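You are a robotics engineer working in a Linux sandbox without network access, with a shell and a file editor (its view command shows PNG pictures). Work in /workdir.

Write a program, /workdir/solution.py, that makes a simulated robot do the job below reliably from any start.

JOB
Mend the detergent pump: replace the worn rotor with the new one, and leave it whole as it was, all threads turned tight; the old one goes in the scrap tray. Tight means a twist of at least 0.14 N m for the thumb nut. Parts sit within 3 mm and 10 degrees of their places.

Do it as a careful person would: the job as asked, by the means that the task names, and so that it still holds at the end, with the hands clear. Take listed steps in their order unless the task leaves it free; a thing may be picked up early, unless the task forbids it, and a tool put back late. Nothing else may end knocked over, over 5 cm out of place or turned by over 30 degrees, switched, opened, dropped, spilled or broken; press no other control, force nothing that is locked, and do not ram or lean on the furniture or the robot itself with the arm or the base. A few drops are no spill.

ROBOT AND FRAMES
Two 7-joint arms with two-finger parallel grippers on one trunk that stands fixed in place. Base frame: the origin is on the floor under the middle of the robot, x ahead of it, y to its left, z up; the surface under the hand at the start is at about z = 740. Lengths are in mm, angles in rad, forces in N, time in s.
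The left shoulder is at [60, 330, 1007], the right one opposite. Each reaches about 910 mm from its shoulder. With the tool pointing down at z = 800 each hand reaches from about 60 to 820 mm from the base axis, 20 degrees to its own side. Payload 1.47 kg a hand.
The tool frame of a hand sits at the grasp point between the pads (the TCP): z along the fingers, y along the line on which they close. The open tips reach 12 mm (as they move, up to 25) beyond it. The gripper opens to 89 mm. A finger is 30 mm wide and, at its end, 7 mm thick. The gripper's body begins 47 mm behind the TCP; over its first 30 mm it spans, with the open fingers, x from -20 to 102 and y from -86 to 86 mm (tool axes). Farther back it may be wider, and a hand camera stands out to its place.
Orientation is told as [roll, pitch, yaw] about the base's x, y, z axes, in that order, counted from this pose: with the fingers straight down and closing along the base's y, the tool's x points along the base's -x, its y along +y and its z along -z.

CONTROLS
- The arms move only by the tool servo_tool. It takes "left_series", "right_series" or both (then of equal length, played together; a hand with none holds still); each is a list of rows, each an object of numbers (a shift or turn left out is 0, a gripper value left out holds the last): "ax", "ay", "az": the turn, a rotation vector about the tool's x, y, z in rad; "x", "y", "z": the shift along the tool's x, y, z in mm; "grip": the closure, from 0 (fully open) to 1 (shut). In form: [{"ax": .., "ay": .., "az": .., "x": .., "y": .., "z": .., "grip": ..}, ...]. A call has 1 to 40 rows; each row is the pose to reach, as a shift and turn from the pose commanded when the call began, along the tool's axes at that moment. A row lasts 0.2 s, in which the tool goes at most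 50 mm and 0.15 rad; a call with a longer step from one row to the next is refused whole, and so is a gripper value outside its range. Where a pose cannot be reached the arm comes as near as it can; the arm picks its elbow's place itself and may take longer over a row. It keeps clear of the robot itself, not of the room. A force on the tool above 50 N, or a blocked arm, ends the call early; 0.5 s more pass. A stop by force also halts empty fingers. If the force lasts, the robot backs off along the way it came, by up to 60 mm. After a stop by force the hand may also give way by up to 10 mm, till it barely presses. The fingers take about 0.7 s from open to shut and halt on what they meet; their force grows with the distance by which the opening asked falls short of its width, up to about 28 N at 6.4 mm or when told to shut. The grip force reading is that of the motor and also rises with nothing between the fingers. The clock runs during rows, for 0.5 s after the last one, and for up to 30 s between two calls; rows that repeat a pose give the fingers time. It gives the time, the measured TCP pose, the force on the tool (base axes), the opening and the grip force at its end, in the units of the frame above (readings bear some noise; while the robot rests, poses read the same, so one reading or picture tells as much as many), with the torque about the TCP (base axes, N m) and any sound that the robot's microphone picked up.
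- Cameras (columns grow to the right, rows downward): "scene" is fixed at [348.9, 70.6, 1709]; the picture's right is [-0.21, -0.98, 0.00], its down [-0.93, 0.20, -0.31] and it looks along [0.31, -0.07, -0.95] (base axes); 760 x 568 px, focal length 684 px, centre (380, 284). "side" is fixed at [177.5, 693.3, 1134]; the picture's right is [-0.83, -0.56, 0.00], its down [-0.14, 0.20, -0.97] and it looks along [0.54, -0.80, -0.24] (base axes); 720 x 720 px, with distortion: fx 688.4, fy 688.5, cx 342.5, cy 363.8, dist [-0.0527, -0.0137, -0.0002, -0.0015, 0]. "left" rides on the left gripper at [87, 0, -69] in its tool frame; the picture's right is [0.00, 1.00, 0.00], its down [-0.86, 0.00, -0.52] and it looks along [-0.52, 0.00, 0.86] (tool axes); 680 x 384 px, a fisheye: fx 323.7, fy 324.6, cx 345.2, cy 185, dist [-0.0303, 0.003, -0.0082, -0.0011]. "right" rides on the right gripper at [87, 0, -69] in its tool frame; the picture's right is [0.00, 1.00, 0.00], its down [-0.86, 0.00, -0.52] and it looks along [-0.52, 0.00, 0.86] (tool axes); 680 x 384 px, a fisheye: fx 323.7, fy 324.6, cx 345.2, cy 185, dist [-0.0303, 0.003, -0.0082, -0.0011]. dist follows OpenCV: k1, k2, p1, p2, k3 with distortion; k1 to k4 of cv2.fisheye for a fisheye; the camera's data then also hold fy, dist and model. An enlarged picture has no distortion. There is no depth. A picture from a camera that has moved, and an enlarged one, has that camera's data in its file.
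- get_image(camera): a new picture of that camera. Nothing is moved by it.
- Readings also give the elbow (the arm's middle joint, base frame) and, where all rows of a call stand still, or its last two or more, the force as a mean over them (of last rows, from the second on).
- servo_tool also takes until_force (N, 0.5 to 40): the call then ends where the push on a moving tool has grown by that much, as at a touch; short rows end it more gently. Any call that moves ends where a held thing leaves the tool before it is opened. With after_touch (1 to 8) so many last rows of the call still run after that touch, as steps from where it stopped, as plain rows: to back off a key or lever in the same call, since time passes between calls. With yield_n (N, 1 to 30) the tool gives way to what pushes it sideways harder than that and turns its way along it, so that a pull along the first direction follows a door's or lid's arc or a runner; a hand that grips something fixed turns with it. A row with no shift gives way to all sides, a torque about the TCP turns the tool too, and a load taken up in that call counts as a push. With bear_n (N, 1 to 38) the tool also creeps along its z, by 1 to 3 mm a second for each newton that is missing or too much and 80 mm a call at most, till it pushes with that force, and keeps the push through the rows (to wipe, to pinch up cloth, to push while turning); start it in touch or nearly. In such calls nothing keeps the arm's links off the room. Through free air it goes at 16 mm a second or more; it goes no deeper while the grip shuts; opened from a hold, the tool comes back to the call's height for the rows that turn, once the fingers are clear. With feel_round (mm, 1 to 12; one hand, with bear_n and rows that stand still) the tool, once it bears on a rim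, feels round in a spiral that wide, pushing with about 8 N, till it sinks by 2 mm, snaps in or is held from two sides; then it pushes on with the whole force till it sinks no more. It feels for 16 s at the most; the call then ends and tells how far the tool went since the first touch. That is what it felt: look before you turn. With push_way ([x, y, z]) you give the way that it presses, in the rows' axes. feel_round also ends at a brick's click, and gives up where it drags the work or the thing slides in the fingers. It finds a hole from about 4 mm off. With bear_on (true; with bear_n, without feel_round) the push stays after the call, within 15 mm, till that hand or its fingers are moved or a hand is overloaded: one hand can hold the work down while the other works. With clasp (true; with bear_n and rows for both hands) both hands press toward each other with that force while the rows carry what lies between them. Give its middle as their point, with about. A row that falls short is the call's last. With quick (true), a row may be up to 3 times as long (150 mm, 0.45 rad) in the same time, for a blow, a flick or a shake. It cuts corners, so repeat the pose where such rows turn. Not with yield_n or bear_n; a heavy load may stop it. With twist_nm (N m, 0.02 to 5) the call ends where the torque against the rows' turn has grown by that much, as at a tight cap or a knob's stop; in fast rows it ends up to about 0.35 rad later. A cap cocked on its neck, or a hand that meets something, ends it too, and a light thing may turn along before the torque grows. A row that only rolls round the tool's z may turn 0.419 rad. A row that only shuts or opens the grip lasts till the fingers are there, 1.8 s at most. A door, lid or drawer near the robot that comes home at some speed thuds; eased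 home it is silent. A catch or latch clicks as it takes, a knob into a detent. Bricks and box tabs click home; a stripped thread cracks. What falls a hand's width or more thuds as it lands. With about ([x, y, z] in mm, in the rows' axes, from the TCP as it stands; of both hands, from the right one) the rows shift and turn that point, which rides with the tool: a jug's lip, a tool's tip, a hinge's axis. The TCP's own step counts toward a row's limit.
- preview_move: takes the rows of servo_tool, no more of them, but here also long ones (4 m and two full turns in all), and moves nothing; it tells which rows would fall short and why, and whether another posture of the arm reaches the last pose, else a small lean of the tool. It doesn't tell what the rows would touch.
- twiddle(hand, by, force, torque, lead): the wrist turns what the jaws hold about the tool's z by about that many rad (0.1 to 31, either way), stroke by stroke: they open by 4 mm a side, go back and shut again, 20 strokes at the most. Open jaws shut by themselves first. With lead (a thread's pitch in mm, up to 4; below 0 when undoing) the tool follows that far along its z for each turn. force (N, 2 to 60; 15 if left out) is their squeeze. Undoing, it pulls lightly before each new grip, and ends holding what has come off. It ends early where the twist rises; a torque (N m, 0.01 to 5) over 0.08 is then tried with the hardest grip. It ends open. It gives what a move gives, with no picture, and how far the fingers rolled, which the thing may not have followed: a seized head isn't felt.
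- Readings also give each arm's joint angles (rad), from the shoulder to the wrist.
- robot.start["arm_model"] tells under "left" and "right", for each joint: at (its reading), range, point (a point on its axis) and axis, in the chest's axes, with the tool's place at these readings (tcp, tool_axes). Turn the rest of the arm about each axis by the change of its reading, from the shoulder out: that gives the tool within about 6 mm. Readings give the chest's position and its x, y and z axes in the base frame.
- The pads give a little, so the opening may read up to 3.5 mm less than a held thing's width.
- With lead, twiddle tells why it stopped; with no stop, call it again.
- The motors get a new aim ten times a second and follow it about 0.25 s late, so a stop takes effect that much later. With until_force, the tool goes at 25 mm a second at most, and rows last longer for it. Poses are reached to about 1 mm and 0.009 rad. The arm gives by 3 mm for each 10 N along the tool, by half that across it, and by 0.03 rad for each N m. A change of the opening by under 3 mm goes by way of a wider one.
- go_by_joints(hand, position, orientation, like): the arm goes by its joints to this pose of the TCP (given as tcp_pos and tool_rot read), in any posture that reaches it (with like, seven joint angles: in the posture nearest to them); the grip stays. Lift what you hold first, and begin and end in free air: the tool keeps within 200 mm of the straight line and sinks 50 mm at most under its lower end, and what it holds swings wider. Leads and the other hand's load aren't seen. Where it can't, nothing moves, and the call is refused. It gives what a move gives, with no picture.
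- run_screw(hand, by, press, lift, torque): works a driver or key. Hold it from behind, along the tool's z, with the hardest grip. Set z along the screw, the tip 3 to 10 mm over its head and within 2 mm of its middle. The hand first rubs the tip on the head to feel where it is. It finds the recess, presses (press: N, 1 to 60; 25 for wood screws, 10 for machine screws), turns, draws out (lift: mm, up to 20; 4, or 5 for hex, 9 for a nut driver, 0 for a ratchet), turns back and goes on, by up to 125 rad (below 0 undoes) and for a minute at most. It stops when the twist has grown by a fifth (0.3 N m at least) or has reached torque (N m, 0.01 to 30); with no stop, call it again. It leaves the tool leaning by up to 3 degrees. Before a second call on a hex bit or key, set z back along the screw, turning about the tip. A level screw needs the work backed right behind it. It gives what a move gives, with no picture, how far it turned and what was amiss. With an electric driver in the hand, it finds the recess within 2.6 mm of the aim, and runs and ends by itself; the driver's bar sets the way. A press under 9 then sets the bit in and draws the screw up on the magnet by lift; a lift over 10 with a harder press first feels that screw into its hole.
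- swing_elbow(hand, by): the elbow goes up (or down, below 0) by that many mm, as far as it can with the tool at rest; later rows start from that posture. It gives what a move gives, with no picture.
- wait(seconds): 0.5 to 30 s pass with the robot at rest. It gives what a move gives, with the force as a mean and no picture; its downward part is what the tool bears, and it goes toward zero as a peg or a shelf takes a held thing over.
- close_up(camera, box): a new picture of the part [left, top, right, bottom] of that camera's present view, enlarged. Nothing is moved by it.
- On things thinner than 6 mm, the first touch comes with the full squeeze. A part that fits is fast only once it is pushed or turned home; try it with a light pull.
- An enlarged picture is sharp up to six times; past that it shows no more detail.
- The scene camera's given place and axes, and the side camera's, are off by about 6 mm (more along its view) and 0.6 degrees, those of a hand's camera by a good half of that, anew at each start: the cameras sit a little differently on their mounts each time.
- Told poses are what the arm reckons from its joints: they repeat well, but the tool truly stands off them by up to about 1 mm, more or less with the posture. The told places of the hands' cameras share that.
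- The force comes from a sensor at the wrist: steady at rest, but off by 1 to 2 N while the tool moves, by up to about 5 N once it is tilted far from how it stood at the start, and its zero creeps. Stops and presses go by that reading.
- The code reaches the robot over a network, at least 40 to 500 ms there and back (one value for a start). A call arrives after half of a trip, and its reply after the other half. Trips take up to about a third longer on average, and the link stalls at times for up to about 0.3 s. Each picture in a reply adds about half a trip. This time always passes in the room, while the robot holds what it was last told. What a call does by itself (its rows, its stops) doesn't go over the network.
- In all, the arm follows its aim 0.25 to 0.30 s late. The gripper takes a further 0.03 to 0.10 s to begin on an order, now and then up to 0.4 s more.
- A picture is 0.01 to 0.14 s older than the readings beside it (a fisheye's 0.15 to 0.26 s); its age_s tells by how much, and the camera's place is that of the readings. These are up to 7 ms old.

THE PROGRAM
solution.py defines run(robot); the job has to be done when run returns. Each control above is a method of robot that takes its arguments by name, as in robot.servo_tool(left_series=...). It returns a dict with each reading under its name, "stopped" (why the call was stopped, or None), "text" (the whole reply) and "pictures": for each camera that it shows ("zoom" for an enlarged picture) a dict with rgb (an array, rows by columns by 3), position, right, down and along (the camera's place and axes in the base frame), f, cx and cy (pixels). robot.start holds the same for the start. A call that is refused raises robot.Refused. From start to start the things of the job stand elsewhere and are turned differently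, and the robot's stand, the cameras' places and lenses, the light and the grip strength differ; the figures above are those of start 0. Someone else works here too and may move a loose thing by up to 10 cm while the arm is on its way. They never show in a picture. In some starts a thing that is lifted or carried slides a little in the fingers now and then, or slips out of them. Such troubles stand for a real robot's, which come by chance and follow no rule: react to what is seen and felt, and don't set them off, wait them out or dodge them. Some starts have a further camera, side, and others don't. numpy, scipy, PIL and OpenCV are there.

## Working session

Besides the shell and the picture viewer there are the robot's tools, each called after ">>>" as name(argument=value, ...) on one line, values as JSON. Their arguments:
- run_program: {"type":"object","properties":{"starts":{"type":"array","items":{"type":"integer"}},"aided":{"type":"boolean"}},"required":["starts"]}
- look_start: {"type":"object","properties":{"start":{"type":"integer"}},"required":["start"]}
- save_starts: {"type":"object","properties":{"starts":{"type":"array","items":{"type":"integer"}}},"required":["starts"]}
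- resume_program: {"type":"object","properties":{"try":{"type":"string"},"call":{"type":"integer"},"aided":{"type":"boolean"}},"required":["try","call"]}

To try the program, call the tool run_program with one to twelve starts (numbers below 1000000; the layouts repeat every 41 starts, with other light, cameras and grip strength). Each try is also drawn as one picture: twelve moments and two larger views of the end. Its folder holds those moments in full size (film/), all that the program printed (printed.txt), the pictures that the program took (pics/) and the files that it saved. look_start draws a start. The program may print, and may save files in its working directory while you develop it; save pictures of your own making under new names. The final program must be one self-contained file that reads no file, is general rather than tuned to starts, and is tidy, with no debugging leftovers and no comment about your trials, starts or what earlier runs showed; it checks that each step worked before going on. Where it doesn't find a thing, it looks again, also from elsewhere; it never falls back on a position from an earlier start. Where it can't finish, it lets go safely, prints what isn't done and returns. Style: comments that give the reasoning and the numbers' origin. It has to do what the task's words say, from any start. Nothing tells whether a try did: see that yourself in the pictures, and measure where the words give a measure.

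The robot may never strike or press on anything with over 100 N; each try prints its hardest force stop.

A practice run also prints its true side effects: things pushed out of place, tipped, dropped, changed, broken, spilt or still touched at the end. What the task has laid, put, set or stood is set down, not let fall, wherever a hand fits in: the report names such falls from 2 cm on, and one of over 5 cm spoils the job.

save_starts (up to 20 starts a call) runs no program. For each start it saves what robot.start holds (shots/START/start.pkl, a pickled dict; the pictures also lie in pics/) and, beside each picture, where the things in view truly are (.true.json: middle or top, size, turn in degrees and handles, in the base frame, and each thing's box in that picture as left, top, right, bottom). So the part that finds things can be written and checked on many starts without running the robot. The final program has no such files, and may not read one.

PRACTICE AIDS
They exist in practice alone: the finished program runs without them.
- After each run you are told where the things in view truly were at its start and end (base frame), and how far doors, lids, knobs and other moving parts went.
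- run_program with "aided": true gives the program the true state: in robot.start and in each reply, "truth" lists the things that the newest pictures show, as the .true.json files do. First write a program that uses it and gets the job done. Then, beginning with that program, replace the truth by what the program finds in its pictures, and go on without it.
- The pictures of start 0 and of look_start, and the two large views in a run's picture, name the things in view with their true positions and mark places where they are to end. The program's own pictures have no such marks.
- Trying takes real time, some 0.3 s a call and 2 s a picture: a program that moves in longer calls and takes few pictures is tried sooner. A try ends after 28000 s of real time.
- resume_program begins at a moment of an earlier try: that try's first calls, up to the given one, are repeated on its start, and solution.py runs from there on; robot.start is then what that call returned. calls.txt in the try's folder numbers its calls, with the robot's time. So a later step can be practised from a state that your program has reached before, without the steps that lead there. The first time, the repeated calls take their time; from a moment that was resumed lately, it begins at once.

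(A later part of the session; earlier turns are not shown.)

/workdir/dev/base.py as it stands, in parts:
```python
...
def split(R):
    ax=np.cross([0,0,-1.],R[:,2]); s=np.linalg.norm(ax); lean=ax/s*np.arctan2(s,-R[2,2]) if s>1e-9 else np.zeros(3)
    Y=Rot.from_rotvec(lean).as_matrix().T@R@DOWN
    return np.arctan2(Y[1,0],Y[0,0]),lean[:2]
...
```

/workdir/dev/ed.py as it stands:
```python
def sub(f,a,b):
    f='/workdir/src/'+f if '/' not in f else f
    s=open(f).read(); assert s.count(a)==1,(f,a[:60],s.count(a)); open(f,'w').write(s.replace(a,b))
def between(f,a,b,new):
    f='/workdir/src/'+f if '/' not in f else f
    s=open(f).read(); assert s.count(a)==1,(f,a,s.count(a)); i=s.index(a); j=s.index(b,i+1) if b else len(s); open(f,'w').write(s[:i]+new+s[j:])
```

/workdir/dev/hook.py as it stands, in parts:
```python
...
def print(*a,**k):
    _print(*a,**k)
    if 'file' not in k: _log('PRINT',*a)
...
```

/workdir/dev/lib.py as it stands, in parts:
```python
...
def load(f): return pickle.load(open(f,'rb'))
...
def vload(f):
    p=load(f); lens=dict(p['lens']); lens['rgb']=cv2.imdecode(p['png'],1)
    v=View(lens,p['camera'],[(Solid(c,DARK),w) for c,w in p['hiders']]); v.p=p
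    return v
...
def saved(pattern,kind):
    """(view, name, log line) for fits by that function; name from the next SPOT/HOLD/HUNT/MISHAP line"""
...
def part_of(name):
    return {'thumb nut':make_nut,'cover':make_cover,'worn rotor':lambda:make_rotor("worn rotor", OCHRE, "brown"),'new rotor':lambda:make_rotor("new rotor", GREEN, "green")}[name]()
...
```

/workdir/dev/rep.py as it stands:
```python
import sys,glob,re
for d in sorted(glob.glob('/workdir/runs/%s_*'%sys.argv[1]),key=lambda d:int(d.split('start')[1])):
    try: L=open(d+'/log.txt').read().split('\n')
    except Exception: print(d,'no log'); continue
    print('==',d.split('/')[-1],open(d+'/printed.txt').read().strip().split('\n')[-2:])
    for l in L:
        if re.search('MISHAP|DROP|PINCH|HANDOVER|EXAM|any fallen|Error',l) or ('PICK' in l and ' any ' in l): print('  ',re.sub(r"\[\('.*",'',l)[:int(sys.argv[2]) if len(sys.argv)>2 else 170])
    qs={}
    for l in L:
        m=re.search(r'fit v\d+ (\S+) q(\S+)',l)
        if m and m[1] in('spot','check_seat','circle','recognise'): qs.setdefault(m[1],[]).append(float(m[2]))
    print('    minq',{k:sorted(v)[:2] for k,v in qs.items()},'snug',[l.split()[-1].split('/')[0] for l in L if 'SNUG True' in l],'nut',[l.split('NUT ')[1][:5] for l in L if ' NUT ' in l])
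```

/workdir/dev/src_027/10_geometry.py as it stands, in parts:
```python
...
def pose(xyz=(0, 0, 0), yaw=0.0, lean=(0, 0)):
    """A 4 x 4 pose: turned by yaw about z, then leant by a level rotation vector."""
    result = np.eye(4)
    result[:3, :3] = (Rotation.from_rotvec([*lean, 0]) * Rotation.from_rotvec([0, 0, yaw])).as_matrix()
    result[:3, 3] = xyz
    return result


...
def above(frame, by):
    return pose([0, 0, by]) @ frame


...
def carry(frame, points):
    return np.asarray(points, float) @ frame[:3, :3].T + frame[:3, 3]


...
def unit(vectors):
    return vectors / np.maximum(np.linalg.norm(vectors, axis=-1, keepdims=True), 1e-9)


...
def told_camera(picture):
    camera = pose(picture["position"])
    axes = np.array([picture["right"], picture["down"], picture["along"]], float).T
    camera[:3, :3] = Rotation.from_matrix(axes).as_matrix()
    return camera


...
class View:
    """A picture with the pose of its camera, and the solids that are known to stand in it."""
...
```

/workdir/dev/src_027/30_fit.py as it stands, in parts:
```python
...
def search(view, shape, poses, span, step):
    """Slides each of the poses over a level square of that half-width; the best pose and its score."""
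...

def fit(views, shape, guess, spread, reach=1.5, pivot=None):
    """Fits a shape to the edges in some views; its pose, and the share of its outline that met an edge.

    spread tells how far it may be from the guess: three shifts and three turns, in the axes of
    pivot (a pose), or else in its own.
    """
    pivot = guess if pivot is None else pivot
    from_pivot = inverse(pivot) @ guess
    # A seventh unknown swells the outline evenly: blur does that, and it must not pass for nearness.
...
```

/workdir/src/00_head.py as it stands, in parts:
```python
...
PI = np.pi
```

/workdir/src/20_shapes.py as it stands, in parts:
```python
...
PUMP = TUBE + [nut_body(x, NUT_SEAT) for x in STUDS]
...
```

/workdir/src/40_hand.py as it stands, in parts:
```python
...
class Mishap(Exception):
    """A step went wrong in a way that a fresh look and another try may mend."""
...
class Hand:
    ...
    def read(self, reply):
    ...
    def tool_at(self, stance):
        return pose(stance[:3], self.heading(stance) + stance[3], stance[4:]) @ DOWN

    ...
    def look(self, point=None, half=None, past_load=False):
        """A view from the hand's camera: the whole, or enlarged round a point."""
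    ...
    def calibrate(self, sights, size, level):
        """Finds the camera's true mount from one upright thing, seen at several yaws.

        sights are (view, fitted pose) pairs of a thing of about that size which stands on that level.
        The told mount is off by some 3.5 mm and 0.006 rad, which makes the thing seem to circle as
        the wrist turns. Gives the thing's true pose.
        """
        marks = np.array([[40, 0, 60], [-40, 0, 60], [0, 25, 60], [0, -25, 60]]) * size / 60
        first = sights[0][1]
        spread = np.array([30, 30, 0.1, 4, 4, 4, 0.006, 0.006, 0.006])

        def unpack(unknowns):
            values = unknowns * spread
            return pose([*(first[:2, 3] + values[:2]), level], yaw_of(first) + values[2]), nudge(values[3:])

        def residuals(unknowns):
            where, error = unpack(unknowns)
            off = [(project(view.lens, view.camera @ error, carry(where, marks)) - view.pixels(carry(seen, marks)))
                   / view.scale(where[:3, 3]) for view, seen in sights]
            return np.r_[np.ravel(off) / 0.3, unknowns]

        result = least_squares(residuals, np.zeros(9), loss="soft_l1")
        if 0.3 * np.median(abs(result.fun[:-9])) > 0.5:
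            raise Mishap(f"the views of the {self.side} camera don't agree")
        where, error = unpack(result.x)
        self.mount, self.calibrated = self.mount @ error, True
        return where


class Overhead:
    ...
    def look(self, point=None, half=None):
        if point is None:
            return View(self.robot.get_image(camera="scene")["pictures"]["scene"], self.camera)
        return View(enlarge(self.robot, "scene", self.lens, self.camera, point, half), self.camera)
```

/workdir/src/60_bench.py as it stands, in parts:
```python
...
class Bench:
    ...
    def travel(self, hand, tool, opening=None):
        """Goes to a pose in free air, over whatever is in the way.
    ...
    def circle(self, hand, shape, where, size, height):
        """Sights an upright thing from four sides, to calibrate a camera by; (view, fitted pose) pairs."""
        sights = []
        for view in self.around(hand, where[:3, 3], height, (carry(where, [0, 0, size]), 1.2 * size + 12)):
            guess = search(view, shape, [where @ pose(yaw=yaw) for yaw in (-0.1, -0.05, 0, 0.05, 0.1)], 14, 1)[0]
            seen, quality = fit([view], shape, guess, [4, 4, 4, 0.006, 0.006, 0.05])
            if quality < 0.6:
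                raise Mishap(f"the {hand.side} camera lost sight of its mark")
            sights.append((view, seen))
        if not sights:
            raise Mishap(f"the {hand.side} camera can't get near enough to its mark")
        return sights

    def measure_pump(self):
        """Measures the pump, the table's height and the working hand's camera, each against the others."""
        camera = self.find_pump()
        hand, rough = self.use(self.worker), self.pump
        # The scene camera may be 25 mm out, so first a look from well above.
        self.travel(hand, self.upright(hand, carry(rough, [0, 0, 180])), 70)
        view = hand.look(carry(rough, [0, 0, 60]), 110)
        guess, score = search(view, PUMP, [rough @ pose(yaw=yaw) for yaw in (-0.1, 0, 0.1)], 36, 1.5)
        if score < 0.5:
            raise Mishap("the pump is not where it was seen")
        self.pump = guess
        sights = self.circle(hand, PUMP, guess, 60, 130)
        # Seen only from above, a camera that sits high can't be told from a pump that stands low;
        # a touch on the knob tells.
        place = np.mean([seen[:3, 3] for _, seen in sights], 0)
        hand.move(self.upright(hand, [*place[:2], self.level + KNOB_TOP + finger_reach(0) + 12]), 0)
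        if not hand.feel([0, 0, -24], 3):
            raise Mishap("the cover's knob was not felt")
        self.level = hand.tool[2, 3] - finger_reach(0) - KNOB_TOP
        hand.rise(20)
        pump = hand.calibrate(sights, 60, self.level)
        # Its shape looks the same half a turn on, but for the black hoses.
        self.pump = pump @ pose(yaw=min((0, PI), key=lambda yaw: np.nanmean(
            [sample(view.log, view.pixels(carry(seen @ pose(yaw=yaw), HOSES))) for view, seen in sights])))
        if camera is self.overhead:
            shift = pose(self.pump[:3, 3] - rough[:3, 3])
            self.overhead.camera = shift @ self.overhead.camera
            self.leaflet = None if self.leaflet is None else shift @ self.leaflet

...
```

```bash
cd /workdir; cut -c1-230 runs/028_start129/log.txt | head -30; ls runs/028_start129 runs/028_start129/pics | head -50; cut -c1-230 runs/028_start60/log.txt | head -24
```

```text
   0.0 c0 STEP survey []
   5.5 c1    . l 24  [339.3, 442.5, 1025.5] j [ 0.21 -0.7  -0.44  2.41 -0.29  1.38 -0.33] w 88.8 F [0.3, -0.3, 0.4] M [0.04, 0.05, 0.0]  
   7.8 c2    . l 8  [310.1, 479.7, 1020.2] j [-0.03 -0.71 -0.38  2.45 -0.25  1.37  0.26] w 88.8 F [-0.2, -0.1, 0.2] M [0.02, -0.03, 0.0]  
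   9.0 c3 GO left [-0.274, -0.665, -0.204, 2.454, -0.126, 1.346, 0.129]
  14.6 c4    . r 24  [325.1, -336.2, 1024.3] j [ 0.47 -0.82 -0.35  2.5  -0.26  1.43 -0.03] w 88.8 F [-0.3, 0.3, -0.2] M [-0.05, -0.04, 0.0]  
  16.3 c5    . r 5  [310.0, -359.7, 1019.8] j [ 0.31 -0.86 -0.3   2.54 -0.22  1.44  0.26] w 88.8 F [-0.2, 0.3, 0.0] M [-0.04, -0.04, 0.0]  
  17.7 c6 GO right [-0.063, -0.806, -0.042, 2.546, -0.03, 1.401, 0.035]
  24.3 c8    . l 14  [570.4, 159.9, 918.5] j [ 0.19  0.27  0.15  1.84 -0.05  1.03  0.03] w 70.0 F [0.1, 0.2, 0.2] M [-0.02, 0.02, -0.01]  
  24.3 c9 MISHAP the pump is not where it was seen [('new rotor', [542.0, -6.0, 753.0], 39.0, 0), ('pump cover', [570.0, 160.0, 809.0], -90.0, 0), ('thumb nut', [570.0, 208.0, 810.0], -90.0, 0), ('thumb nut', [570.0, 112.0, 810.0]
  24.3 c9 PRINT the pump is not where it was seen; trying again
  26.2 c10    . l 4  [570.6, 159.7, 924.2] j [ 0.19  0.26  0.15  1.83 -0.05  1.04  0.03] w 70.0 F [0.1, 0.0, 0.0] M [0.0, 0.02, 0.0]  
  30.0 c11    . l 14  [309.5, 479.9, 1020.2] j [-0.28 -0.67 -0.2   2.46 -0.13  1.34  0.13] w 70.0 F [0.3, 0.1, 0.4] M [-0.01, 0.03, -0.01]  
  31.0 c12 GO left [-0.278, -0.668, -0.201, 2.457, -0.127, 1.342, 0.134]
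  37.4 c14    . l 14  [569.0, 157.5, 920.3] j [ 0.19  0.27  0.15  1.84 -0.04  1.04  0.03] w 70.0 F [0.2, -0.2, 0.0] M [0.03, 0.03, -0.01]  
  37.4 c15 MISHAP the pump is not where it was seen [('new rotor', [542.0, -6.0, 753.0], 39.0, 0), ('pump cover', [570.0, 160.0, 809.0], -90.0, 0), ('thumb nut', [570.0, 208.0, 810.0], -90.0, 0), ('thumb nut', [570.0, 112.0, 810.0
  37.4 c15 PRINT the pump is not where it was seen; trying again
  39.4 c16    . l 4  [569.1, 158.1, 925.1] j [ 0.19  0.26  0.15  1.83 -0.04  1.05  0.03] w 70.0 F [0.1, 0.3, 0.2] M [-0.05, 0.01, -0.01]  
  43.0 c17    . l 14  [309.6, 480.2, 1019.4] j [-0.28 -0.66 -0.2   2.46 -0.12  1.34  0.13] w 70.0 F [0.2, -0.1, 0.3] M [0.0, 0.02, -0.01]  
  43.9 c18 GO left [-0.281, -0.665, -0.201, 2.456, -0.124, 1.344, 0.129]
  50.5 c20    . l 14  [570.1, 157.5, 920.0] j [ 0.19  0.27  0.16  1.84 -0.05  1.03  0.04] w 70.0 F [-0.1, -0.1, 0.4] M [0.0, -0.02, 0.0]  
  50.5 c21 MISHAP the pump is not where it was seen [('new rotor', [542.0, -6.0, 753.0], 39.0, 0), ('pump cover', [570.0, 160.0, 809.0], -90.0, 0), ('thumb nut', [570.0, 208.0, 810.0], -90.0, 0), ('thumb nut', [570.0, 112.0, 810.0
  50.5 c21 PRINT the pump is not where it was seen; trying again
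  52.4 c22    . l 4  [570.2, 158.0, 924.9] j [ 0.18  0.26  0.16  1.83 -0.05  1.05  0.03] w 70.0 F [-0.1, -0.1, 0.4] M [0.01, -0.02, -0.01]  
  56.0 c23    . l 14  [310.0, 480.1, 1020.3] j [-0.28 -0.67 -0.2   2.46 -0.12  1.34  0.13] w 70.0 F [-0.1, -0.5, 0.5] M [0.07, -0.02, 0.0]  
  57.0 c24 GO left [-0.284, -0.668, -0.199, 2.457, -0.124, 1.34, 0.129]
  63.5 c26    . l 14  [569.0, 157.4, 918.7] j [ 0.18  0.27  0.16  1.84 -0.05  1.04  0.04] w 70.0 F [0.1, 0.0, 0.3] M [0.0, 0.0, 0.0]  
  63.5 c27 MISHAP the pump is not where it was seen [('new rotor', [542.0, -6.0, 753.0], 39.0, 0), ('pump cover', [570.0, 160.0, 809.0], -90.0, 0), ('thumb nut', [570.0, 208.0, 810.0], -90.0, 0), ('thumb nut', [570.0, 112.0, 810.0
  63.5 c27 PRINT the pump is not where it was seen; trying again
  65.5 c28    . l 4  [568.8, 157.9, 923.4] j [ 0.18  0.27  0.16  1.83 -0.05  1.05  0.04] w 70.0 F [0.0, -0.2, 0.0] M [0.04, -0.01, 0.0]  
  69.1 c29    . l 14  [310.6, 480.7, 1019.3] j [-0.29 -0.65 -0.2   2.45 -0.12  1.34  0.12] w 70.0 F [0.1, -0.2, 0.2] M [0.02, 0.01, 0.0]  
runs/028_start129:
calls.txt
film
film.png
log.txt
pics
printed.txt
solution.py

runs/028_start129/pics:
000_left.json
000_left.png
000_right.json
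000_right.png
000_scene.json
000_scene.png
000_side.json
000_side.png
009_scene.json
009_scene.png
012_zoom.json
012_zoom.png
017_scene.json
017_scene.png
020_zoom.json
020_zoom.png
025_scene.json
025_scene.png
028_zoom.json
028_zoom.png
033_scene.json
033_scene.png
036_zoom.json
036_zoom.png
041_scene.json
041_scene.png
044_zoom.json
044_zoom.png
049_scene.json
049_scene.png
052_zoom.json
052_zoom.png
057_scene.json
057_scene.png
060_zoom.json
060_zoom.png
   0.0 c0 STEP survey []
   1.4 c1 SWING left [0.843, -0.45, -0.435, 2.173, -0.188, 1.382, -2.658] [20.0, 408.0, 1291.9] [405.7, 222.4, 1056.4] None
   6.8 c2    . l 24  [329.0, 426.5, 1027.5] j [-0.07 -0.69 -0.21  2.45 -0.13  1.37 -0.45] w 88.8 F [-0.1, -0.1, 0.2] M [0.0, -0.02, 0.0]  
   9.0 c3    . l 8  [309.8, 480.6, 1020.1] j [-0.32 -0.66 -0.18  2.45 -0.11  1.34  0.11] w 88.8 F [0.0, -0.1, -0.2] M [0.02, 0.0, -0.01]  
   9.8 c4 GO left [-0.283, -0.663, -0.199, 2.456, -0.124, 1.344, 0.126]
  15.2 c5    . r 24  [325.0, -335.1, 1019.1] j [ 0.46 -0.81 -0.35  2.51 -0.25  1.42 -0.04] w 88.8 F [-0.1, 0.7, -0.7] M [-0.11, 0.0, 0.0]  
  16.8 c6    . r 5  [310.1, -359.9, 1020.1] j [ 0.3  -0.85 -0.29  2.54 -0.22  1.44  0.25] w 88.8 F [-0.3, 0.1, -0.5] M [0.0, -0.04, 0.0]  
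  18.0 c7 GO right [-0.063, -0.806, -0.038, 2.546, -0.031, 1.401, 0.031]
  24.5 c9    . l 15  [619.6, 157.7, 920.0] j [ 0.19  0.43  0.14  1.61 -0.06  1.1   0.04] w 69.9 F [0.2, 0.2, 0.0] M [-0.04, 0.03, -0.01]  
  24.5 c10 MISHAP the pump is not where it was seen [('new rotor', [700.0, -177.0, 753.0], -26.0, 0), ('pump cover', [620.0, 160.0, 809.0], -90.0, 0), ('thumb nut', [620.0, 208.0, 810.0], -90.0, 0), ('thumb nut', [620.0, 112.0, 81
  24.5 c10 PRINT the pump is not where it was seen; trying again
  26.2 c11    . l 4  [619.6, 157.5, 924.4] j [ 0.18  0.43  0.14  1.6  -0.06  1.12  0.03] w 69.9 F [0.0, 0.2, -0.2] M [-0.03, 0.01, -0.01]  
  29.8 c12    . l 15  [308.9, 479.5, 1020.0] j [-0.29 -0.68 -0.19  2.46 -0.12  1.34  0.13] w 69.9 F [-0.1, 0.1, -0.3] M [-0.01, -0.02, 0.01]  
  30.6 c13 GO left [-0.286, -0.672, -0.195, 2.461, -0.124, 1.339, 0.131]
  37.3 c15    . l 15  [617.8, 156.1, 918.1] j [ 0.19  0.43  0.14  1.62 -0.06  1.1   0.04] w 69.9 F [0.0, 0.2, -0.2] M [-0.04, 0.01, 0.01]  
  42.5 c17    . l 21  [621.7, 159.8, 870.0] j [ 0.48  0.5  -0.22  1.67  0.13  1.    2.16] w 69.9 F [0.2, -0.1, -0.2] M [-0.01, 0.02, 0.01]  
  44.4 c19    . l 6  [621.5, 160.0, 869.9] j [ 0.27  0.49  0.03  1.66 -0.01  1.    0.75] w 69.9 F [0.0, 0.0, -0.2] M [0.0, -0.01, 0.01]  
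  46.4 c21    . l 6  [622.0, 160.3, 869.8] j [ 0.06  0.5   0.28  1.67 -0.15  1.   -0.65] w 69.9 F [0.0, -0.1, -0.2] M [0.01, -0.01, -0.01]  
  48.3 c23    . l 6  [621.5, 160.1, 870.0] j [-0.14  0.55  0.53  1.66 -0.31  1.02 -2.04] w 69.9 F [-0.1, -0.1, -0.1] M [0.02, -0.02, 0.01]  
  48.3 c24   fit v001 circle q0.67 [618.2 162.1 745.6] y90.0 t0.3 moved [-0.81  2.74  5.55]
  48.3 c24   fit v002 circle q0.83 [623.5 161.  746.2] y90.5 t0.4 moved [ 2.51 -0.35  6.21]
  48.3 c24   fit v003 circle q0.63 [623.6 155.5 746.7] y90.2 t0.9 moved [ 1.57 -6.84  6.71]
  48.3 c24   fit v004 circle q0.79 [618.1 156.2 746.2] y90.5 t0.3 moved [-1.91 -1.13  6.21]
  50.5 c25    . l 4  [620.9, 159.1, 857.0] j [-0.14  0.56  0.52  1.68 -0.32  0.99 -2.04] w 0.0 F [0.0, 0.0, -0.2] M [0.01, 0.0, 0.0]  
```

View /workdir/runs/028_start129/pics/012_zoom.png

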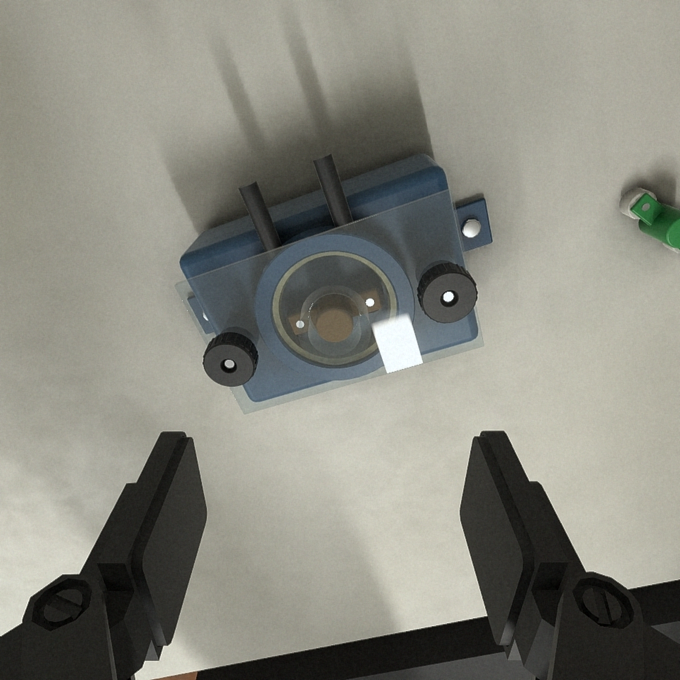

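```bash
cd /workdir && cat runs/028_start129/pics/012_zoom.json; python dev/rep.py 028 | grep -v '^   [ 0-9]' | cut -c1-260; grep -h 'circle q' runs/028_*/log.txt | awk '{print $6}' | sort | uniq -c | head -12
```

```text
{"position": [652.3, 132.0, 986.4], "right": [-0.3233, -0.9463, -0.0019], "down": [-0.8102, 0.2758, 0.5173], "along": [-0.4889, 0.1688, -0.8559], "f": 483.4, "cx": 333.9, "cy": 368.8, "age_s": 0.176}== 028_start57 ['The pump is mended.', 't 521.5 views 34']
== 028_start58 ['The pump is mended.', 't 533.1 views 34']
== 028_start59 ['The pump is mended.', 't 570.5 views 35']
== 028_start60 ['The pump is mended.', 't 597.9 views 41']
== 028_start129 ['Stopped: too many tries failed. Not done: measure the pump; find the new rotor and the tray; take off the first nut; take off the second nut; take off the cover; put the worn rotor in the scrap tray; fit the new rotor; fit the cover; fit and 
== 028_start131 ['The pump is mended.', 't 580.3 views 36']
== 028_start133 ['The pump is mended.', 't 594.5 views 34']
== 028_start135 ['The pump is mended.', 't 877.5 views 49']
== 028_start137 ['The pump is mended.', 't 786.0 views 41']
== 028_start138 ['The pump is mended.', 't 603.4 views 41']
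      1 q0.63
      1 q0.67
      1 q0.69
      2 q0.74
      1 q0.75
      1 q0.77
      1 q0.78
      2 q0.79
      2 q0.80
      2 q0.81
      4 q0.82
      2 q0.83
```

```bash
cd /workdir && cat > dev/t24.py <<'E'
exec(open('/workdir/dev/lib.py').read())
import json
from PIL import Image
def pic(f):
    p=json.load(open(f+'.json')); p['rgb']=np.array(Image.open(f+'.png').convert('RGB')); return p
def first(d):
    z=sorted(glob.glob(d+'/pics/*_zoom.json'))
    if not z: return None
    L=open(d+'/log.txt').read()
    m=re.search(r"PUMP .*\| T \[(\S+), (\S+)\]",L) or re.search(r"'pump cover', \[(\S+), (\S+),",L)
    if not m: return None
    p=pic(z[0][:-5])
    return View(p,told_camera(p)),pose([float(m[1]),float(m[2]),740],PI/2)
if __name__=='__main__':
  seen=set()
  for d in sorted(glob.glob('/workdir/runs/02[0-8]_*')+glob.glob('/workdir/runs/019_*'))[::-1]:
    s=d.split('start')[1]
    if s in seen: continue
    r=first(d)
    if r is None: continue
    seen.add(s); v,w=r
    out=[]
    for dz in (0,):
        g,sc=search(v,PUMP,[w@pose(yaw=y) for y in (-0.1,0,0.1)],36,1.5)
    rs=[search(v,PUMP,[w@pose([0,0,dz],yaw=y) for y in (-0.1,-0.05,0,0.05,0.1)],36,1.5)[1] for dz in (-8,-4,0,4,8)]
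    f,q=fit([v],PUMP,g,[4,4,6,0.006,0.006,0.05],3)
    print(d.split('/')[-1],'%.2f'%sc,g[:3,3]-w[:3,3],np.array(rs),'fit q%.2f'%q,f[:3,3]-w[:3,3])
E
python dev/t24.py
```

```text
028_start60 0.50 [3. 0. 0.] [0.35 0.39 0.5  0.78 0.79] fit q0.86 [ 4.39 -2.06  6.77]
028_start59 0.96 [3.  4.5 0. ] [0.5  0.91 0.96 0.73 0.46] fit q0.96 [ 1.92  4.53 -1.3 ]
028_start58 0.86 [1.5 3.  0. ] [0.41 0.57 0.86 0.82 0.57] fit q0.89 [1.56 2.32 1.64]
028_start57 0.84 [1.5 1.5 0. ] [0.43 0.68 0.84 0.74 0.51] fit q0.88 [1.1  0.65 0.57]
028_start138 0.89 [3. 3. 0.] [0.63 0.91 0.89 0.55 0.41] fit q0.93 [ 1.25  3.57 -2.99]
028_start137 0.88 [-1.5  1.5  0. ] [0.54 0.81 0.88 0.7  0.46] fit q0.96 [-1.9   2.35 -1.35]
028_start135 0.57 [ 3.  -1.5  0. ] [0.32 0.41 0.57 0.87 0.82] fit q0.89 [ 4.08 -0.84  5.17]
028_start133 0.90 [ 4.5 -1.5  0. ] [0.44 0.53 0.9  0.88 0.6 ] fit q0.85 [ 5.28 -1.57  2.71]
028_start131 0.79 [ 3. -3.  0.] [0.53 0.75 0.79 0.58 0.45] fit q0.93 [ 2.99 -2.45 -1.69]
028_start129 0.45 [ 0.  -1.5  0. ] [0.9  0.59 0.45 0.39 0.32] fit q0.90 [-3.69  1.33 -9.92]
027_start97 0.93 [ 3.  -1.5  0. ] [0.49 0.84 0.93 0.64 0.44] fit q0.94 [ 2.27 -1.89 -0.8 ]
027_start94 0.75 [7.5 1.5 0. ] [0.34 0.45 0.75 0.85 0.59] fit q0.95 [8.38 0.96 3.02]
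027_start88 0.80 [0. 0. 0.] [0.39 0.46 0.8  0.85 0.73] fit q0.88 [ 0.29 -0.44  2.96]
027_start87 0.94 [-1.5  1.5  0. ] [0.43 0.64 0.94 0.84 0.55] fit q0.92 [-1.5   1.55  1.11]
027_start85 0.86 [ 1.5 -1.5  0. ] [0.39 0.59 0.86 0.74 0.48] fit q0.93 [ 0.65 -1.78  0.66]
027_start82 0.82 [6. 3. 0.] [0.64 0.92 0.82 0.53 0.41] fit q0.95 [ 4.85  3.76 -3.  ]
027_start126 0.77 [0. 0. 0.] [0.37 0.5  0.77 0.91 0.58] fit q0.92 [ 1.44 -0.17  2.3 ]
027_start101 0.86 [3.  1.5 0. ] [0.41 0.59 0.86 0.78 0.49] fit q0.90 [2.5  1.6  1.35]
025_start99 0.78 [-3.  6.  0.] [0.85 0.99 0.78 0.6  0.42] fit q0.96 [-1.94  5.14 -3.37]
025_start98 0.89 [-3.   1.5  0. ] [0.64 0.89 0.89 0.76 0.54] fit q0.76 [-1.08  1.79 -1.57]
025_start96 0.97 [1.5 1.5 0. ] [0.58 0.94 0.97 0.65 0.48] fit q0.94 [ 1.75  1.42 -1.75]
025_start95 0.99 [1.5 0.  0. ] [0.52 0.77 0.99 0.9  0.62] fit q0.82 [ 1.57 -0.06  0.84]
025_start93 0.87 [-3.   1.5  0. ] [0.48 0.71 0.87 0.84 0.64] fit q0.84 [-2.8   0.79  1.24]
025_start92 0.86 [-1.5  0.   0. ] [0.89 0.96 0.86 0.61 0.43] fit q0.91 [ 0.37  0.78 -4.11]
025_start90 0.97 [-1.5 -1.5  0. ] [0.47 0.74 0.97 0.88 0.6 ] fit q0.97 [-0.99 -1.91  0.95]
025_start100 1.00 [-1.5  3.   0. ] [0.42 0.73 1.   0.83 0.58] fit q0.97 [-0.98  3.17  0.67]
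021_start91 0.78 [ 3.  -7.5  0. ] [0.91 0.94 0.78 0.61 0.44] fit q0.82 [ 3.71 -9.62 -4.06]
021_start89 0.83 [ 3. -6.  0.] [0.8  0.98 0.83 0.65 0.46] fit q0.90 [ 5.02 -6.62 -2.54]
021_start86 0.98 [0.  4.5 0. ] [0.53 0.71 0.98 0.9  0.68] fit q0.81 [0.   4.43 1.54]
021_start84 0.93 [-4.5 -4.5  0. ] [0.45 0.64 0.93 0.92 0.63] fit q0.90 [-5.32 -5.46  1.33]
021_start83 0.91 [ 0.  -1.5  0. ] [0.84 0.99 0.91 0.65 0.46] fit q0.82 [ 1.42 -1.14 -3.34]
019_start56 0.85 [1.5 0.  0. ] [0.44 0.51 0.85 0.99 0.82] fit q0.87 [0.91 0.08 3.87]
019_start55 0.76 [0. 0. 0.] [0.93 0.95 0.76 0.52 0.41] fit q0.87 [ 1.46  1.12 -4.54]
019_start54 0.69 [-1.5 -4.5  0. ] [0.94 0.98 0.69 0.47 0.36] fit q0.92 [ 1.62 -2.65 -6.24]
019_start53 0.77 [-1.5  1.5  0. ] [0.48 0.52 0.77 0.96 0.88] fit q0.90 [-2.38  3.31  5.3 ]
019_start52 0.68 [-3. -3.  0.] [0.89 0.84 0.68 0.49 0.39] fit q0.91 [-1.7  -2.21 -5.53]
019_start51 0.96 [-3.  -4.5  0. ] [0.54 0.84 0.96 0.8  0.56] fit q0.94 [-2.16 -3.9  -0.83]
019_start50 0.90 [-1.5  0.   0. ] [0.44 0.58 0.9  0.85 0.68] fit q0.90 [-2.82 -0.55  2.1 ]
019_start49 0.85 [1.5 1.5 0. ] [0.64 0.9  0.85 0.73 0.51] fit q0.80 [ 0.98  0.49 -1.49]
019_start19 0.94 [-1.5 -4.5  0. ] [0.46 0.65 0.94 0.95 0.66] fit q0.96 [-1.65 -4.66  1.98]
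019_start18 0.96 [ 4.5 -3.   0. ] [0.45 0.55 0.96 0.98 0.8 ] fit q0.85 [ 3.62 -3.6   3.54]
019_start17 0.89 [0.  4.5 0. ] [0.58 0.82 0.89 0.73 0.55] fit q0.91 [-0.1   4.32  0.02]
019_start16 0.92 [-1.5 -1.5  0. ] [0.46 0.77 0.92 0.92 0.62] fit q0.91 [-1.62 -0.91  1.35]
```

```bash
cd /workdir && cat > /tmp/e3.py <<'E'
exec(open('/workdir/dev/ed.py').read())
B='60_bench.py'
sub('30_fit.py','''def fit(views, shape, guess''','''def at_depths(view, poses):
    """The poses, each also nearer and farther: a camera's told place may be 15 mm out along its view."""
    return [pose(depth * unit(where[:3, 3] - view.camera[:3, 3])) @ where
            for where in poses for depth in range(-16, 17, 4)]


def fit(views, shape, guess''')
sub(B,'''            guess = search(view, shape, [where @ pose(yaw=yaw) for yaw in (-0.1, -0.05, 0, 0.05, 0.1)], 14, 1)[0]
''','''            poses = [where @ pose(yaw=yaw) for yaw in (-0.1, -0.05, 0, 0.05, 0.1)]
            guess = search(view, shape, at_depths(view, poses), 18, 1)[0]
''')
sub(B,'''        guess, score = search(view, PUMP, [rough @ pose(yaw=yaw) for yaw in (-0.1, 0, 0.1)], 36, 1.5)
        if score < 0.5:
            raise Mishap("the pump is not where it was seen")
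        self.pump = guess
        sights = self.circle(hand, PUMP, guess, 60, 130)
''','''        guess, score = search(view, PUMP, at_depths(view, [rough @ pose(yaw=yaw) for yaw in (-0.1, 0, 0.1)]), 36, 1.5)
        if score < 0.5:
            raise Mishap("the pump is not where it was seen")
        way = guess[:3, 3] - view.camera[:3, 3]
        self.pump = pose(way * (self.level - guess[2, 3]) / way[2]) @ guess
        sights = self.circle(hand, PUMP, self.pump, 60, 130)
''')
sub('40_hand.py','spread = np.array([30, 30, 0.1, 4, 4, 4, 0.006, 0.006, 0.006])','spread = np.array([30, 30, 0.1, 4, 4, 6, 0.006, 0.006, 0.006])')
E
python /tmp/e3.py; dev/build.sh
cat > dev/t25.py <<'E'
exec(open('/workdir/dev/t24.py').read().split("if __name__")[0])
import time
for d in ['028_start129','028_start60','028_start135','019_start54','028_start131','027_start94']:
    v,w=first('/workdir/runs/'+d); t=time.time()
    g,sc=search(v,PUMP,at_depths(v,[w@pose([12,-9,0],yaw=y+0.05) for y in (-0.1,0,0.1)]),36,1.5)
    way=g[:3,3]-v.camera[:3,3]; l=pose(way*(740-g[2,3])/way[2])@g
    print(d,'%.2f'%sc,g[:3,3]-w[:3,3],l[:3,3]-w[:3,3],'%.1fs'%(time.time()-t))
    print('   absent',search(v,PUMP,at_depths(v,[w@pose([0,90,0],yaw=y+0.05) for y in (-0.1,0,0.1)]),36,1.5)[1])
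n=0
for f,name,q,nxt in list(saved('028_start60','circle'))+list(saved('028_start135','circle'))+list(saved('028_start138','circle'))+list(saved('028_start137','circle')):
    v=vload('/workdir/runs/'+f+'.pkl'); g0=v.p['guess']; k=int(f[-3:]); t=time.time()
    shape=PUMP if k<=4 else (part_of('new rotor') if 'new' in nxt or '137' not in f else part_of('worn rotor')).shape
    g=search(v,shape,at_depths(v,[g0@pose([3,-4,0],yaw=y) for y in (-0.1,-0.05,0,0.05,0.1)]),18,1)[0]
    w,qq=fit([v],shape,g,[4,4,4,0.006,0.006,0.05]); w0,q0=fit([v],shape,g0,[4,4,4,0.006,0.006,0.05])
    print(f,'old %.2f new %.2f'%(q0,qq),w0[:3,3],w[:3,3],'%.1fs'%(time.time()-t))
E
python dev/t25.py
```

```text
1923 solution.py
028_start129 0.62 [-2.25  1.23 -7.58] [0.27 0.36 0.  ] 0.8s
   absent 0.15199040704303315
028_start60 0.60 [ 3.77 -2.74  7.57] [ 1.26 -1.92  0.  ] 0.8s
   absent 0.15975351827313203
028_start135 0.65 [ 4.16 -0.26  3.82] [ 2.91 -0.19  0.  ] 0.8s
   absent 0.15299991375268104
019_start54 0.72 [ 1.15 -3.64 -3.73] [ 0.13 -4.26  0.  ] 0.8s
   absent 0.09791472876742802
028_start131 0.62 [ 3. -3.  0.] [ 3. -3.  0.] 0.8s
   absent 0.15716983362881826
027_start94 0.62 [8.46 1.25 3.87] [7.48 1.33 0.  ] 0.8s
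   absent 0.15935212524250308
028_start60/v001 old 0.67 new 0.67 [618.17 162.1  745.55] [618.12 162.19 745.63] 0.9s
028_start60/v002 old 0.83 new 0.84 [623.5  161.01 746.21] [623.48 161.   746.21] 0.9s
028_start60/v003 old 0.63 new 0.76 [623.56 155.52 746.71] [623.32 155.88 746.34] 1.0s
028_start60/v004 old 0.79 new 0.78 [618.08 156.23 746.21] [618.04 156.21 746.24] 0.9s
028_start60/v017 old 0.98 new 0.99 [ 694.1  -174.69  743.74] [ 694.06 -174.65  743.84] 0.5s
028_start60/v018 old 0.95 new 0.95 [ 701.37 -170.57  743.85] [ 701.39 -170.55  743.91] 0.5s
028_start60/v019 old 0.98 new 0.98 [ 706.24 -178.37  743.64] [ 706.29 -178.41  743.76] 0.5s
028_start60/v020 old 0.95 new 0.95 [ 699.42 -183.27  744.  ] [ 699.41 -183.3   744.06] 0.5s
028_start135/v001 old 0.80 new 0.80 [564.97 255.6  745.61] [564.97 255.59 745.62] 0.8s
028_start135/v002 old 0.81 new 0.81 [573.68 254.91 745.7 ] [573.7  254.9  745.72] 0.8s
028_start135/v003 old 0.87 new 0.87 [575.48 263.09 745.54] [575.47 263.1  745.55] 0.9s
028_start135/v004 old 0.86 new 0.86 [566.46 265.28 746.08] [566.45 265.32 746.12] 0.9s
028_start138/v001 old 0.91 new 0.91 [673.04 107.24 737.5 ] [673.04 107.27 737.49] 0.9s
028_start138/v002 old 0.89 new 0.89 [674.17 112.48 737.82] [674.17 112.48 737.81] 0.9s
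028_start138/v003 old 0.86 new 0.86 [668.53 113.99 737.53] [668.55 114.   737.54] 0.9s
028_start138/v004 old 0.82 new 0.81 [666.45 109.16 738.33] [666.44 109.15 738.32] 0.9s
028_start138/v017 old 0.97 new 0.97 [ 746.57 -174.61  740.76] [ 746.62 -174.64  740.66] 0.5s
028_start138/v018 old 0.98 new 0.98 [ 744.03 -177.39  740.12] [ 744.03 -177.39  740.11] 0.5s
028_start138/v019 old 0.95 new 0.95 [ 740.91 -175.16  740.5 ] [ 740.91 -175.16  740.49] 0.5s
028_start138/v020 old 0.96 new 0.96 [ 742.91 -171.86  740.73] [ 742.9  -171.87  740.74] 0.5s
028_start137/v001 old 0.90 new 0.90 [619.94  60.94 738.82] [619.95  60.95 738.81] 0.8s
028_start137/v002 old 0.85 new 0.86 [620.27  61.14 739.17] [620.28  61.14 739.17] 0.9s
028_start137/v003 old 0.79 new 0.79 [620.03  61.2  738.77] [620.01  61.21 738.77] 0.9s
028_start137/v004 old 0.83 new 0.82 [619.51  61.45 739.67] [619.5   61.45 739.67] 0.9s
```

```bash
cd /workdir && cat > /tmp/e4.py <<'E'
exec(open('/workdir/dev/ed.py').read())
B='60_bench.py'
between('30_fit.py','def at_depths(','def fit(views','''def search_roughly(view, shape, where, span, step):
    """As search, round one pose, for a hand's camera that may still be 15 mm out along its view."""
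    along = unit(where[:3, 3] - view.camera[:3, 3])
    ways = product(range(-16, 17, 4), np.linspace(-0.1, 0.1, 5))
    return search(view, shape, [pose(depth * along) @ where @ pose(yaw=yaw) for depth, yaw in ways], span, step)


''')
sub(B,'''            poses = [where @ pose(yaw=yaw) for yaw in (-0.1, -0.05, 0, 0.05, 0.1)]
            guess = search(view, shape, at_depths(view, poses), 18, 1)[0]
            seen, quality = fit([view], shape, guess, [4, 4, 4, 0.006, 0.006, 0.05])
            if quality < 0.6:
''','''            guess = search_roughly(view, shape, where, 18, 1)[0]
            seen, quality = fit([view], shape, guess, [4, 4, 4, 0.006, 0.006, 0.05])
            if quality < 0.5:
''')
between(B,'        # The scene camera may be 25 mm out','        way = guess[:3, 3]','''        # The scene camera may be 25 mm out, so first a look from well above. Bare table scores 0.15.
        for turn in (PI, 1.2, 2 * PI - 1.2):
            self.travel(hand, hand.tool_at(np.r_[carry(rough, [0, 0, 180]), turn, 0, 0]), 70)
            view = hand.look(carry(rough, [0, 0, 60]), 110)
            guess, score = search_roughly(view, PUMP, rough, 36, 1.5)
            if score > 0.5:
                break
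        else:
            raise Mishap("the pump is not where it was seen")
''')
E
python /tmp/e4.py; dev/build.sh; sed -n '/def measure_pump/,/def recognise/p' src/60_bench.py
cat > dev/t25.py <<'E'
exec(open('/workdir/dev/t24.py').read().split("if __name__")[0])
for d in sorted(glob.glob('/workdir/runs/02[78]_*')):
    v,w=first(d)
    print(d[-12:],['%.2f'%search_roughly(v,PUMP,w@pose([12.7,-9.7,0],yaw=y),36,1.5)[1] for y in (0,0.025)],end='; ')
E
python dev/t25.py; python dev/rep.py 028 | grep -v '^==' | cut -c1-250
```

```text
1926 solution.py
    def measure_pump(self):
        """Measures the pump, the table's height and the working hand's camera, each against the others."""
        camera = self.find_pump()
        hand, rough = self.use(self.worker), self.pump
        # The scene camera may be 25 mm out, so first a look from well above. Bare table scores 0.15.
        for turn in (PI, 1.2, 2 * PI - 1.2):
            self.travel(hand, hand.tool_at(np.r_[carry(rough, [0, 0, 180]), turn, 0, 0]), 70)
            view = hand.look(carry(rough, [0, 0, 60]), 110)
            guess, score = search_roughly(view, PUMP, rough, 36, 1.5)
            if score > 0.5:
                break
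        else:
            raise Mishap("the pump is not where it was seen")
        way = guess[:3, 3] - view.camera[:3, 3]
        self.pump = pose(way * (self.level - guess[2, 3]) / way[2]) @ guess
        sights = self.circle(hand, PUMP, self.pump, 60, 130)
        # Seen only from above, a camera that sits high can't be told from a pump that stands low;
        # a touch on the knob tells.
        place = np.mean([seen[:3, 3] for _, seen in sights], 0)
        hand.move(self.upright(hand, [*place[:2], self.level + KNOB_TOP + finger_reach(0) + 12]), 0)
        if not hand.feel([0, 0, -24], 3):
            raise Mishap("the cover's knob was not felt")
        self.level = hand.tool[2, 3] - finger_reach(0) - KNOB_TOP
        hand.rise(20)
        pump = hand.calibrate(sights, 60, self.level)
        # Its shape looks the same half a turn on, but for the black hoses.
        self.pump = pump @ pose(yaw=min((0, PI), key=lambda yaw: np.nanmean(
            [sample(view.log, view.pixels(carry(seen @ pose(yaw=yaw), HOSES))) for view, seen in sights])))
        if camera is self.overhead:
            shift = pose(self.pump[:3, 3] - rough[:3, 3])
            self.overhead.camera = shift @ self.overhead.camera
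            self.leaflet = None if self.leaflet is None else shift @ self.leaflet

    def recognise(self, camera, part, place):
027_start101 ['0.85', '0.77']; 027_start126 ['0.84', '0.78']; /027_start82 ['0.92', '0.79']; /027_start85 ['0.92', '0.77']; /027_start87 ['0.82', '0.81']; /027_start88 ['0.78', '0.75']; /027_start94 ['0.92', '0.81']; /027_start97 ['0.90', '0.80']; 028_start129 ['0.90', '0.77']; 028_start131 ['0.95', '0.78']; 028_start133 ['0.84', '0.85']; 028_start135 ['0.95', '0.89']; 028_start137 ['1.00', '0.84']; 028_start138 ['0.94', '0.85']; /028_start57 ['0.86', '0.77']; /028_start58 ['0.88', '0.81']; /028_start59 ['0.96', '0.84']; /028_start60 ['0.90', '0.84'];     minq {'circle': [0.82, 0.84], 'recognise': [0.91, 1.0], 'spot': [0.86, 0.88], 'check_seat': [0.77, 0.98]} snug ['0.42', '0.27'] nut ['61.60', '62.49', '67.85', '62.09', '67.41', '61.42']
    minq {'circle': [0.74, 0.77], 'recognise': [0.89, 0.96], 'spot': [0.68, 0.71], 'check_seat': [0.67, 0.9]} snug ['0.24', '0.21'] nut ['61.79', '62.26', '68.02', '61.95', '68.29', '62.08']
    minq {'circle': [0.82, 0.85], 'recognise': [0.8, 0.98], 'spot': [0.68, 0.78], 'check_seat': [0.74, 0.94]} snug ['0.25', '0.27'] nut ['61.23', '61.00', '67.62', '61.93', '67.82', '62.00']
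     24.5 c10 MISHAP the pump is not where it was seen 
    304.1 c151 PICK right new rotor any  [ 696.4 -181.5  739.8] y153.6 t0.0 (array([ 696.35, -181.53,  778.9 ,    2.45,   -0.  ,   -0.  ]), 40, 'slant 0.00')
    minq {'circle': [0.63, 0.67], 'recognise': [0.69, 0.98], 'spot': [0.71, 0.92], 'check_seat': [0.76, 0.95]} snug ['0.37', '0.38'] nut ['62.42', '61.24', '67.96', '61.61', '67.95', '62.44']
     24.3 c9 MISHAP the pump is not where it was seen 
     37.4 c15 MISHAP the pump is not where it was seen 
     50.5 c21 MISHAP the pump is not where it was seen 
     63.5 c27 MISHAP the pump is not where it was seen 
     76.8 c33 MISHAP the pump is not where it was seen 
     89.7 c39 MISHAP the pump is not where it was seen 
    102.7 c45 MISHAP the pump is not where it was seen 
    minq {} snug [] nut []
    311.4 c150 MISHAP the cover is not where it was 
    minq {'circle': [0.81, 0.84], 'recognise': [0.81, 0.94], 'spot': [0.18, 0.79], 'check_seat': [0.75, 0.96]} snug ['0.26', '0.28'] nut ['61.67', '62.04', '68.05', '61.97', '67.81', '61.87']
    minq {'circle': [0.69, 0.74], 'recognise': [0.9, 0.9], 'spot': [0.77, 0.92], 'check_seat': [0.81, 0.92]} snug ['0.25', '0.31'] nut ['62.18', '61.42', '67.93', '61.78', '68.11', '62.78']
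    486.5 c225 MISHAP the thumb nut is not where it was 
    513.5 c244 EXAM e032 thumb nut [393.11 273.83 739.6 ] [390.7 275.6 739.7] y-176.7 t0.3 | T [391.0, 276.0] z740.0 y-143.0 t0
    513.5 c244 PICK left thumb nut any fallen [390.7 275.6 739.7] y-176.7 t0.3 (array([390.62, 275.68, 767.57,   1.74,  -0.  ,  -0.  ]), 45.2, 'slant -0.00')
    566.1 c262 MISHAP the thumb nut slipped out of the fingers 
    591.7 c281 EXAM e037 thumb nut [604.45 197.98 739.6 ] False False
    634.2 c297 EXAM e039 thumb nut [633.94 305.   739.6 ] False False
    668.8 c310 EXAM e040 thumb nut [564.63 254.48 739.6 ] False False
    692.5 c326 EXAM e042 thumb nut [423.39  67.89 739.6 ] [423.3  74.9 745.1] y163.8 t53.3 | T [425.0, 69.0] z733.0 y68.0 t54
    692.5 c326 PICK left thumb nut any fallen [423.3  74.9 745.1] y163.8 t53.3 (array([427.48,  57.09, 769.95,   5.58,   0.58,   0.14]), 45.2, 'slant -0.33')
    minq {'circle': [0.8, 0.81], 'recognise': [0.9, 0.99], 'spot': [0.0, 0.75], 'check_seat': [0.81, 0.95]} snug ['0.23', '0.38'] nut ['62.40', '61.94', '68.26', '62.15', '67.31', '61.90']
    294.4 c125 MISHAP the worn rotor slipped out of the fingers 
    323.3 c144 EXAM e014 worn rotor [660.25 -25.23 739.2 ] [654.6 -35.6 747.9] y151.3 t87.7 | T [661.0, -25.0] z740.0 y-28.0 t89
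    398.8 c171 EXAM e016 worn rotor [455.78 -61.67 739.2 ] [443.7 -63.1 748.1] y99.8 t87.6 | T [456.0, -62.0] z740.0 y-80.0 t89
    398.8 c171 PICK left worn rotor any fallen [443.7 -63.1 748.1] y99.8 t87.6 (array([474.01, -57.84, 768.11,   4.07,  -0.02,   0.1 ]), 40, 'slant 1.43')
    minq {'circle': [0.79, 0.83], 'recognise': [0.91, 0.97], 'spot': [0.73, 0.93], 'check_seat': [0.79, 1.0]} snug ['0.31', '0.29'] nut ['61.65', '61.72', '68.50', '61.81', '67.87', '61.92']
    290.6 c139 PICK right new rotor any  [ 744.1 -175.2  739.9] y169.7 t0.0 (array([ 744.09, -175.22,  779.  ,    2.74,   -0.  ,   -0.  ]), 40, 'slant 0.00')
    minq {'circle': [0.82, 0.86], 'recognise': [0.93, 0.98], 'spot': [0.72, 0.91], 'check_seat': [0.81, 0.97]} snug ['0.21', '0.22'] nut ['61.49', '61.82', '68.08', '62.20', '68.47', '61.95']
```

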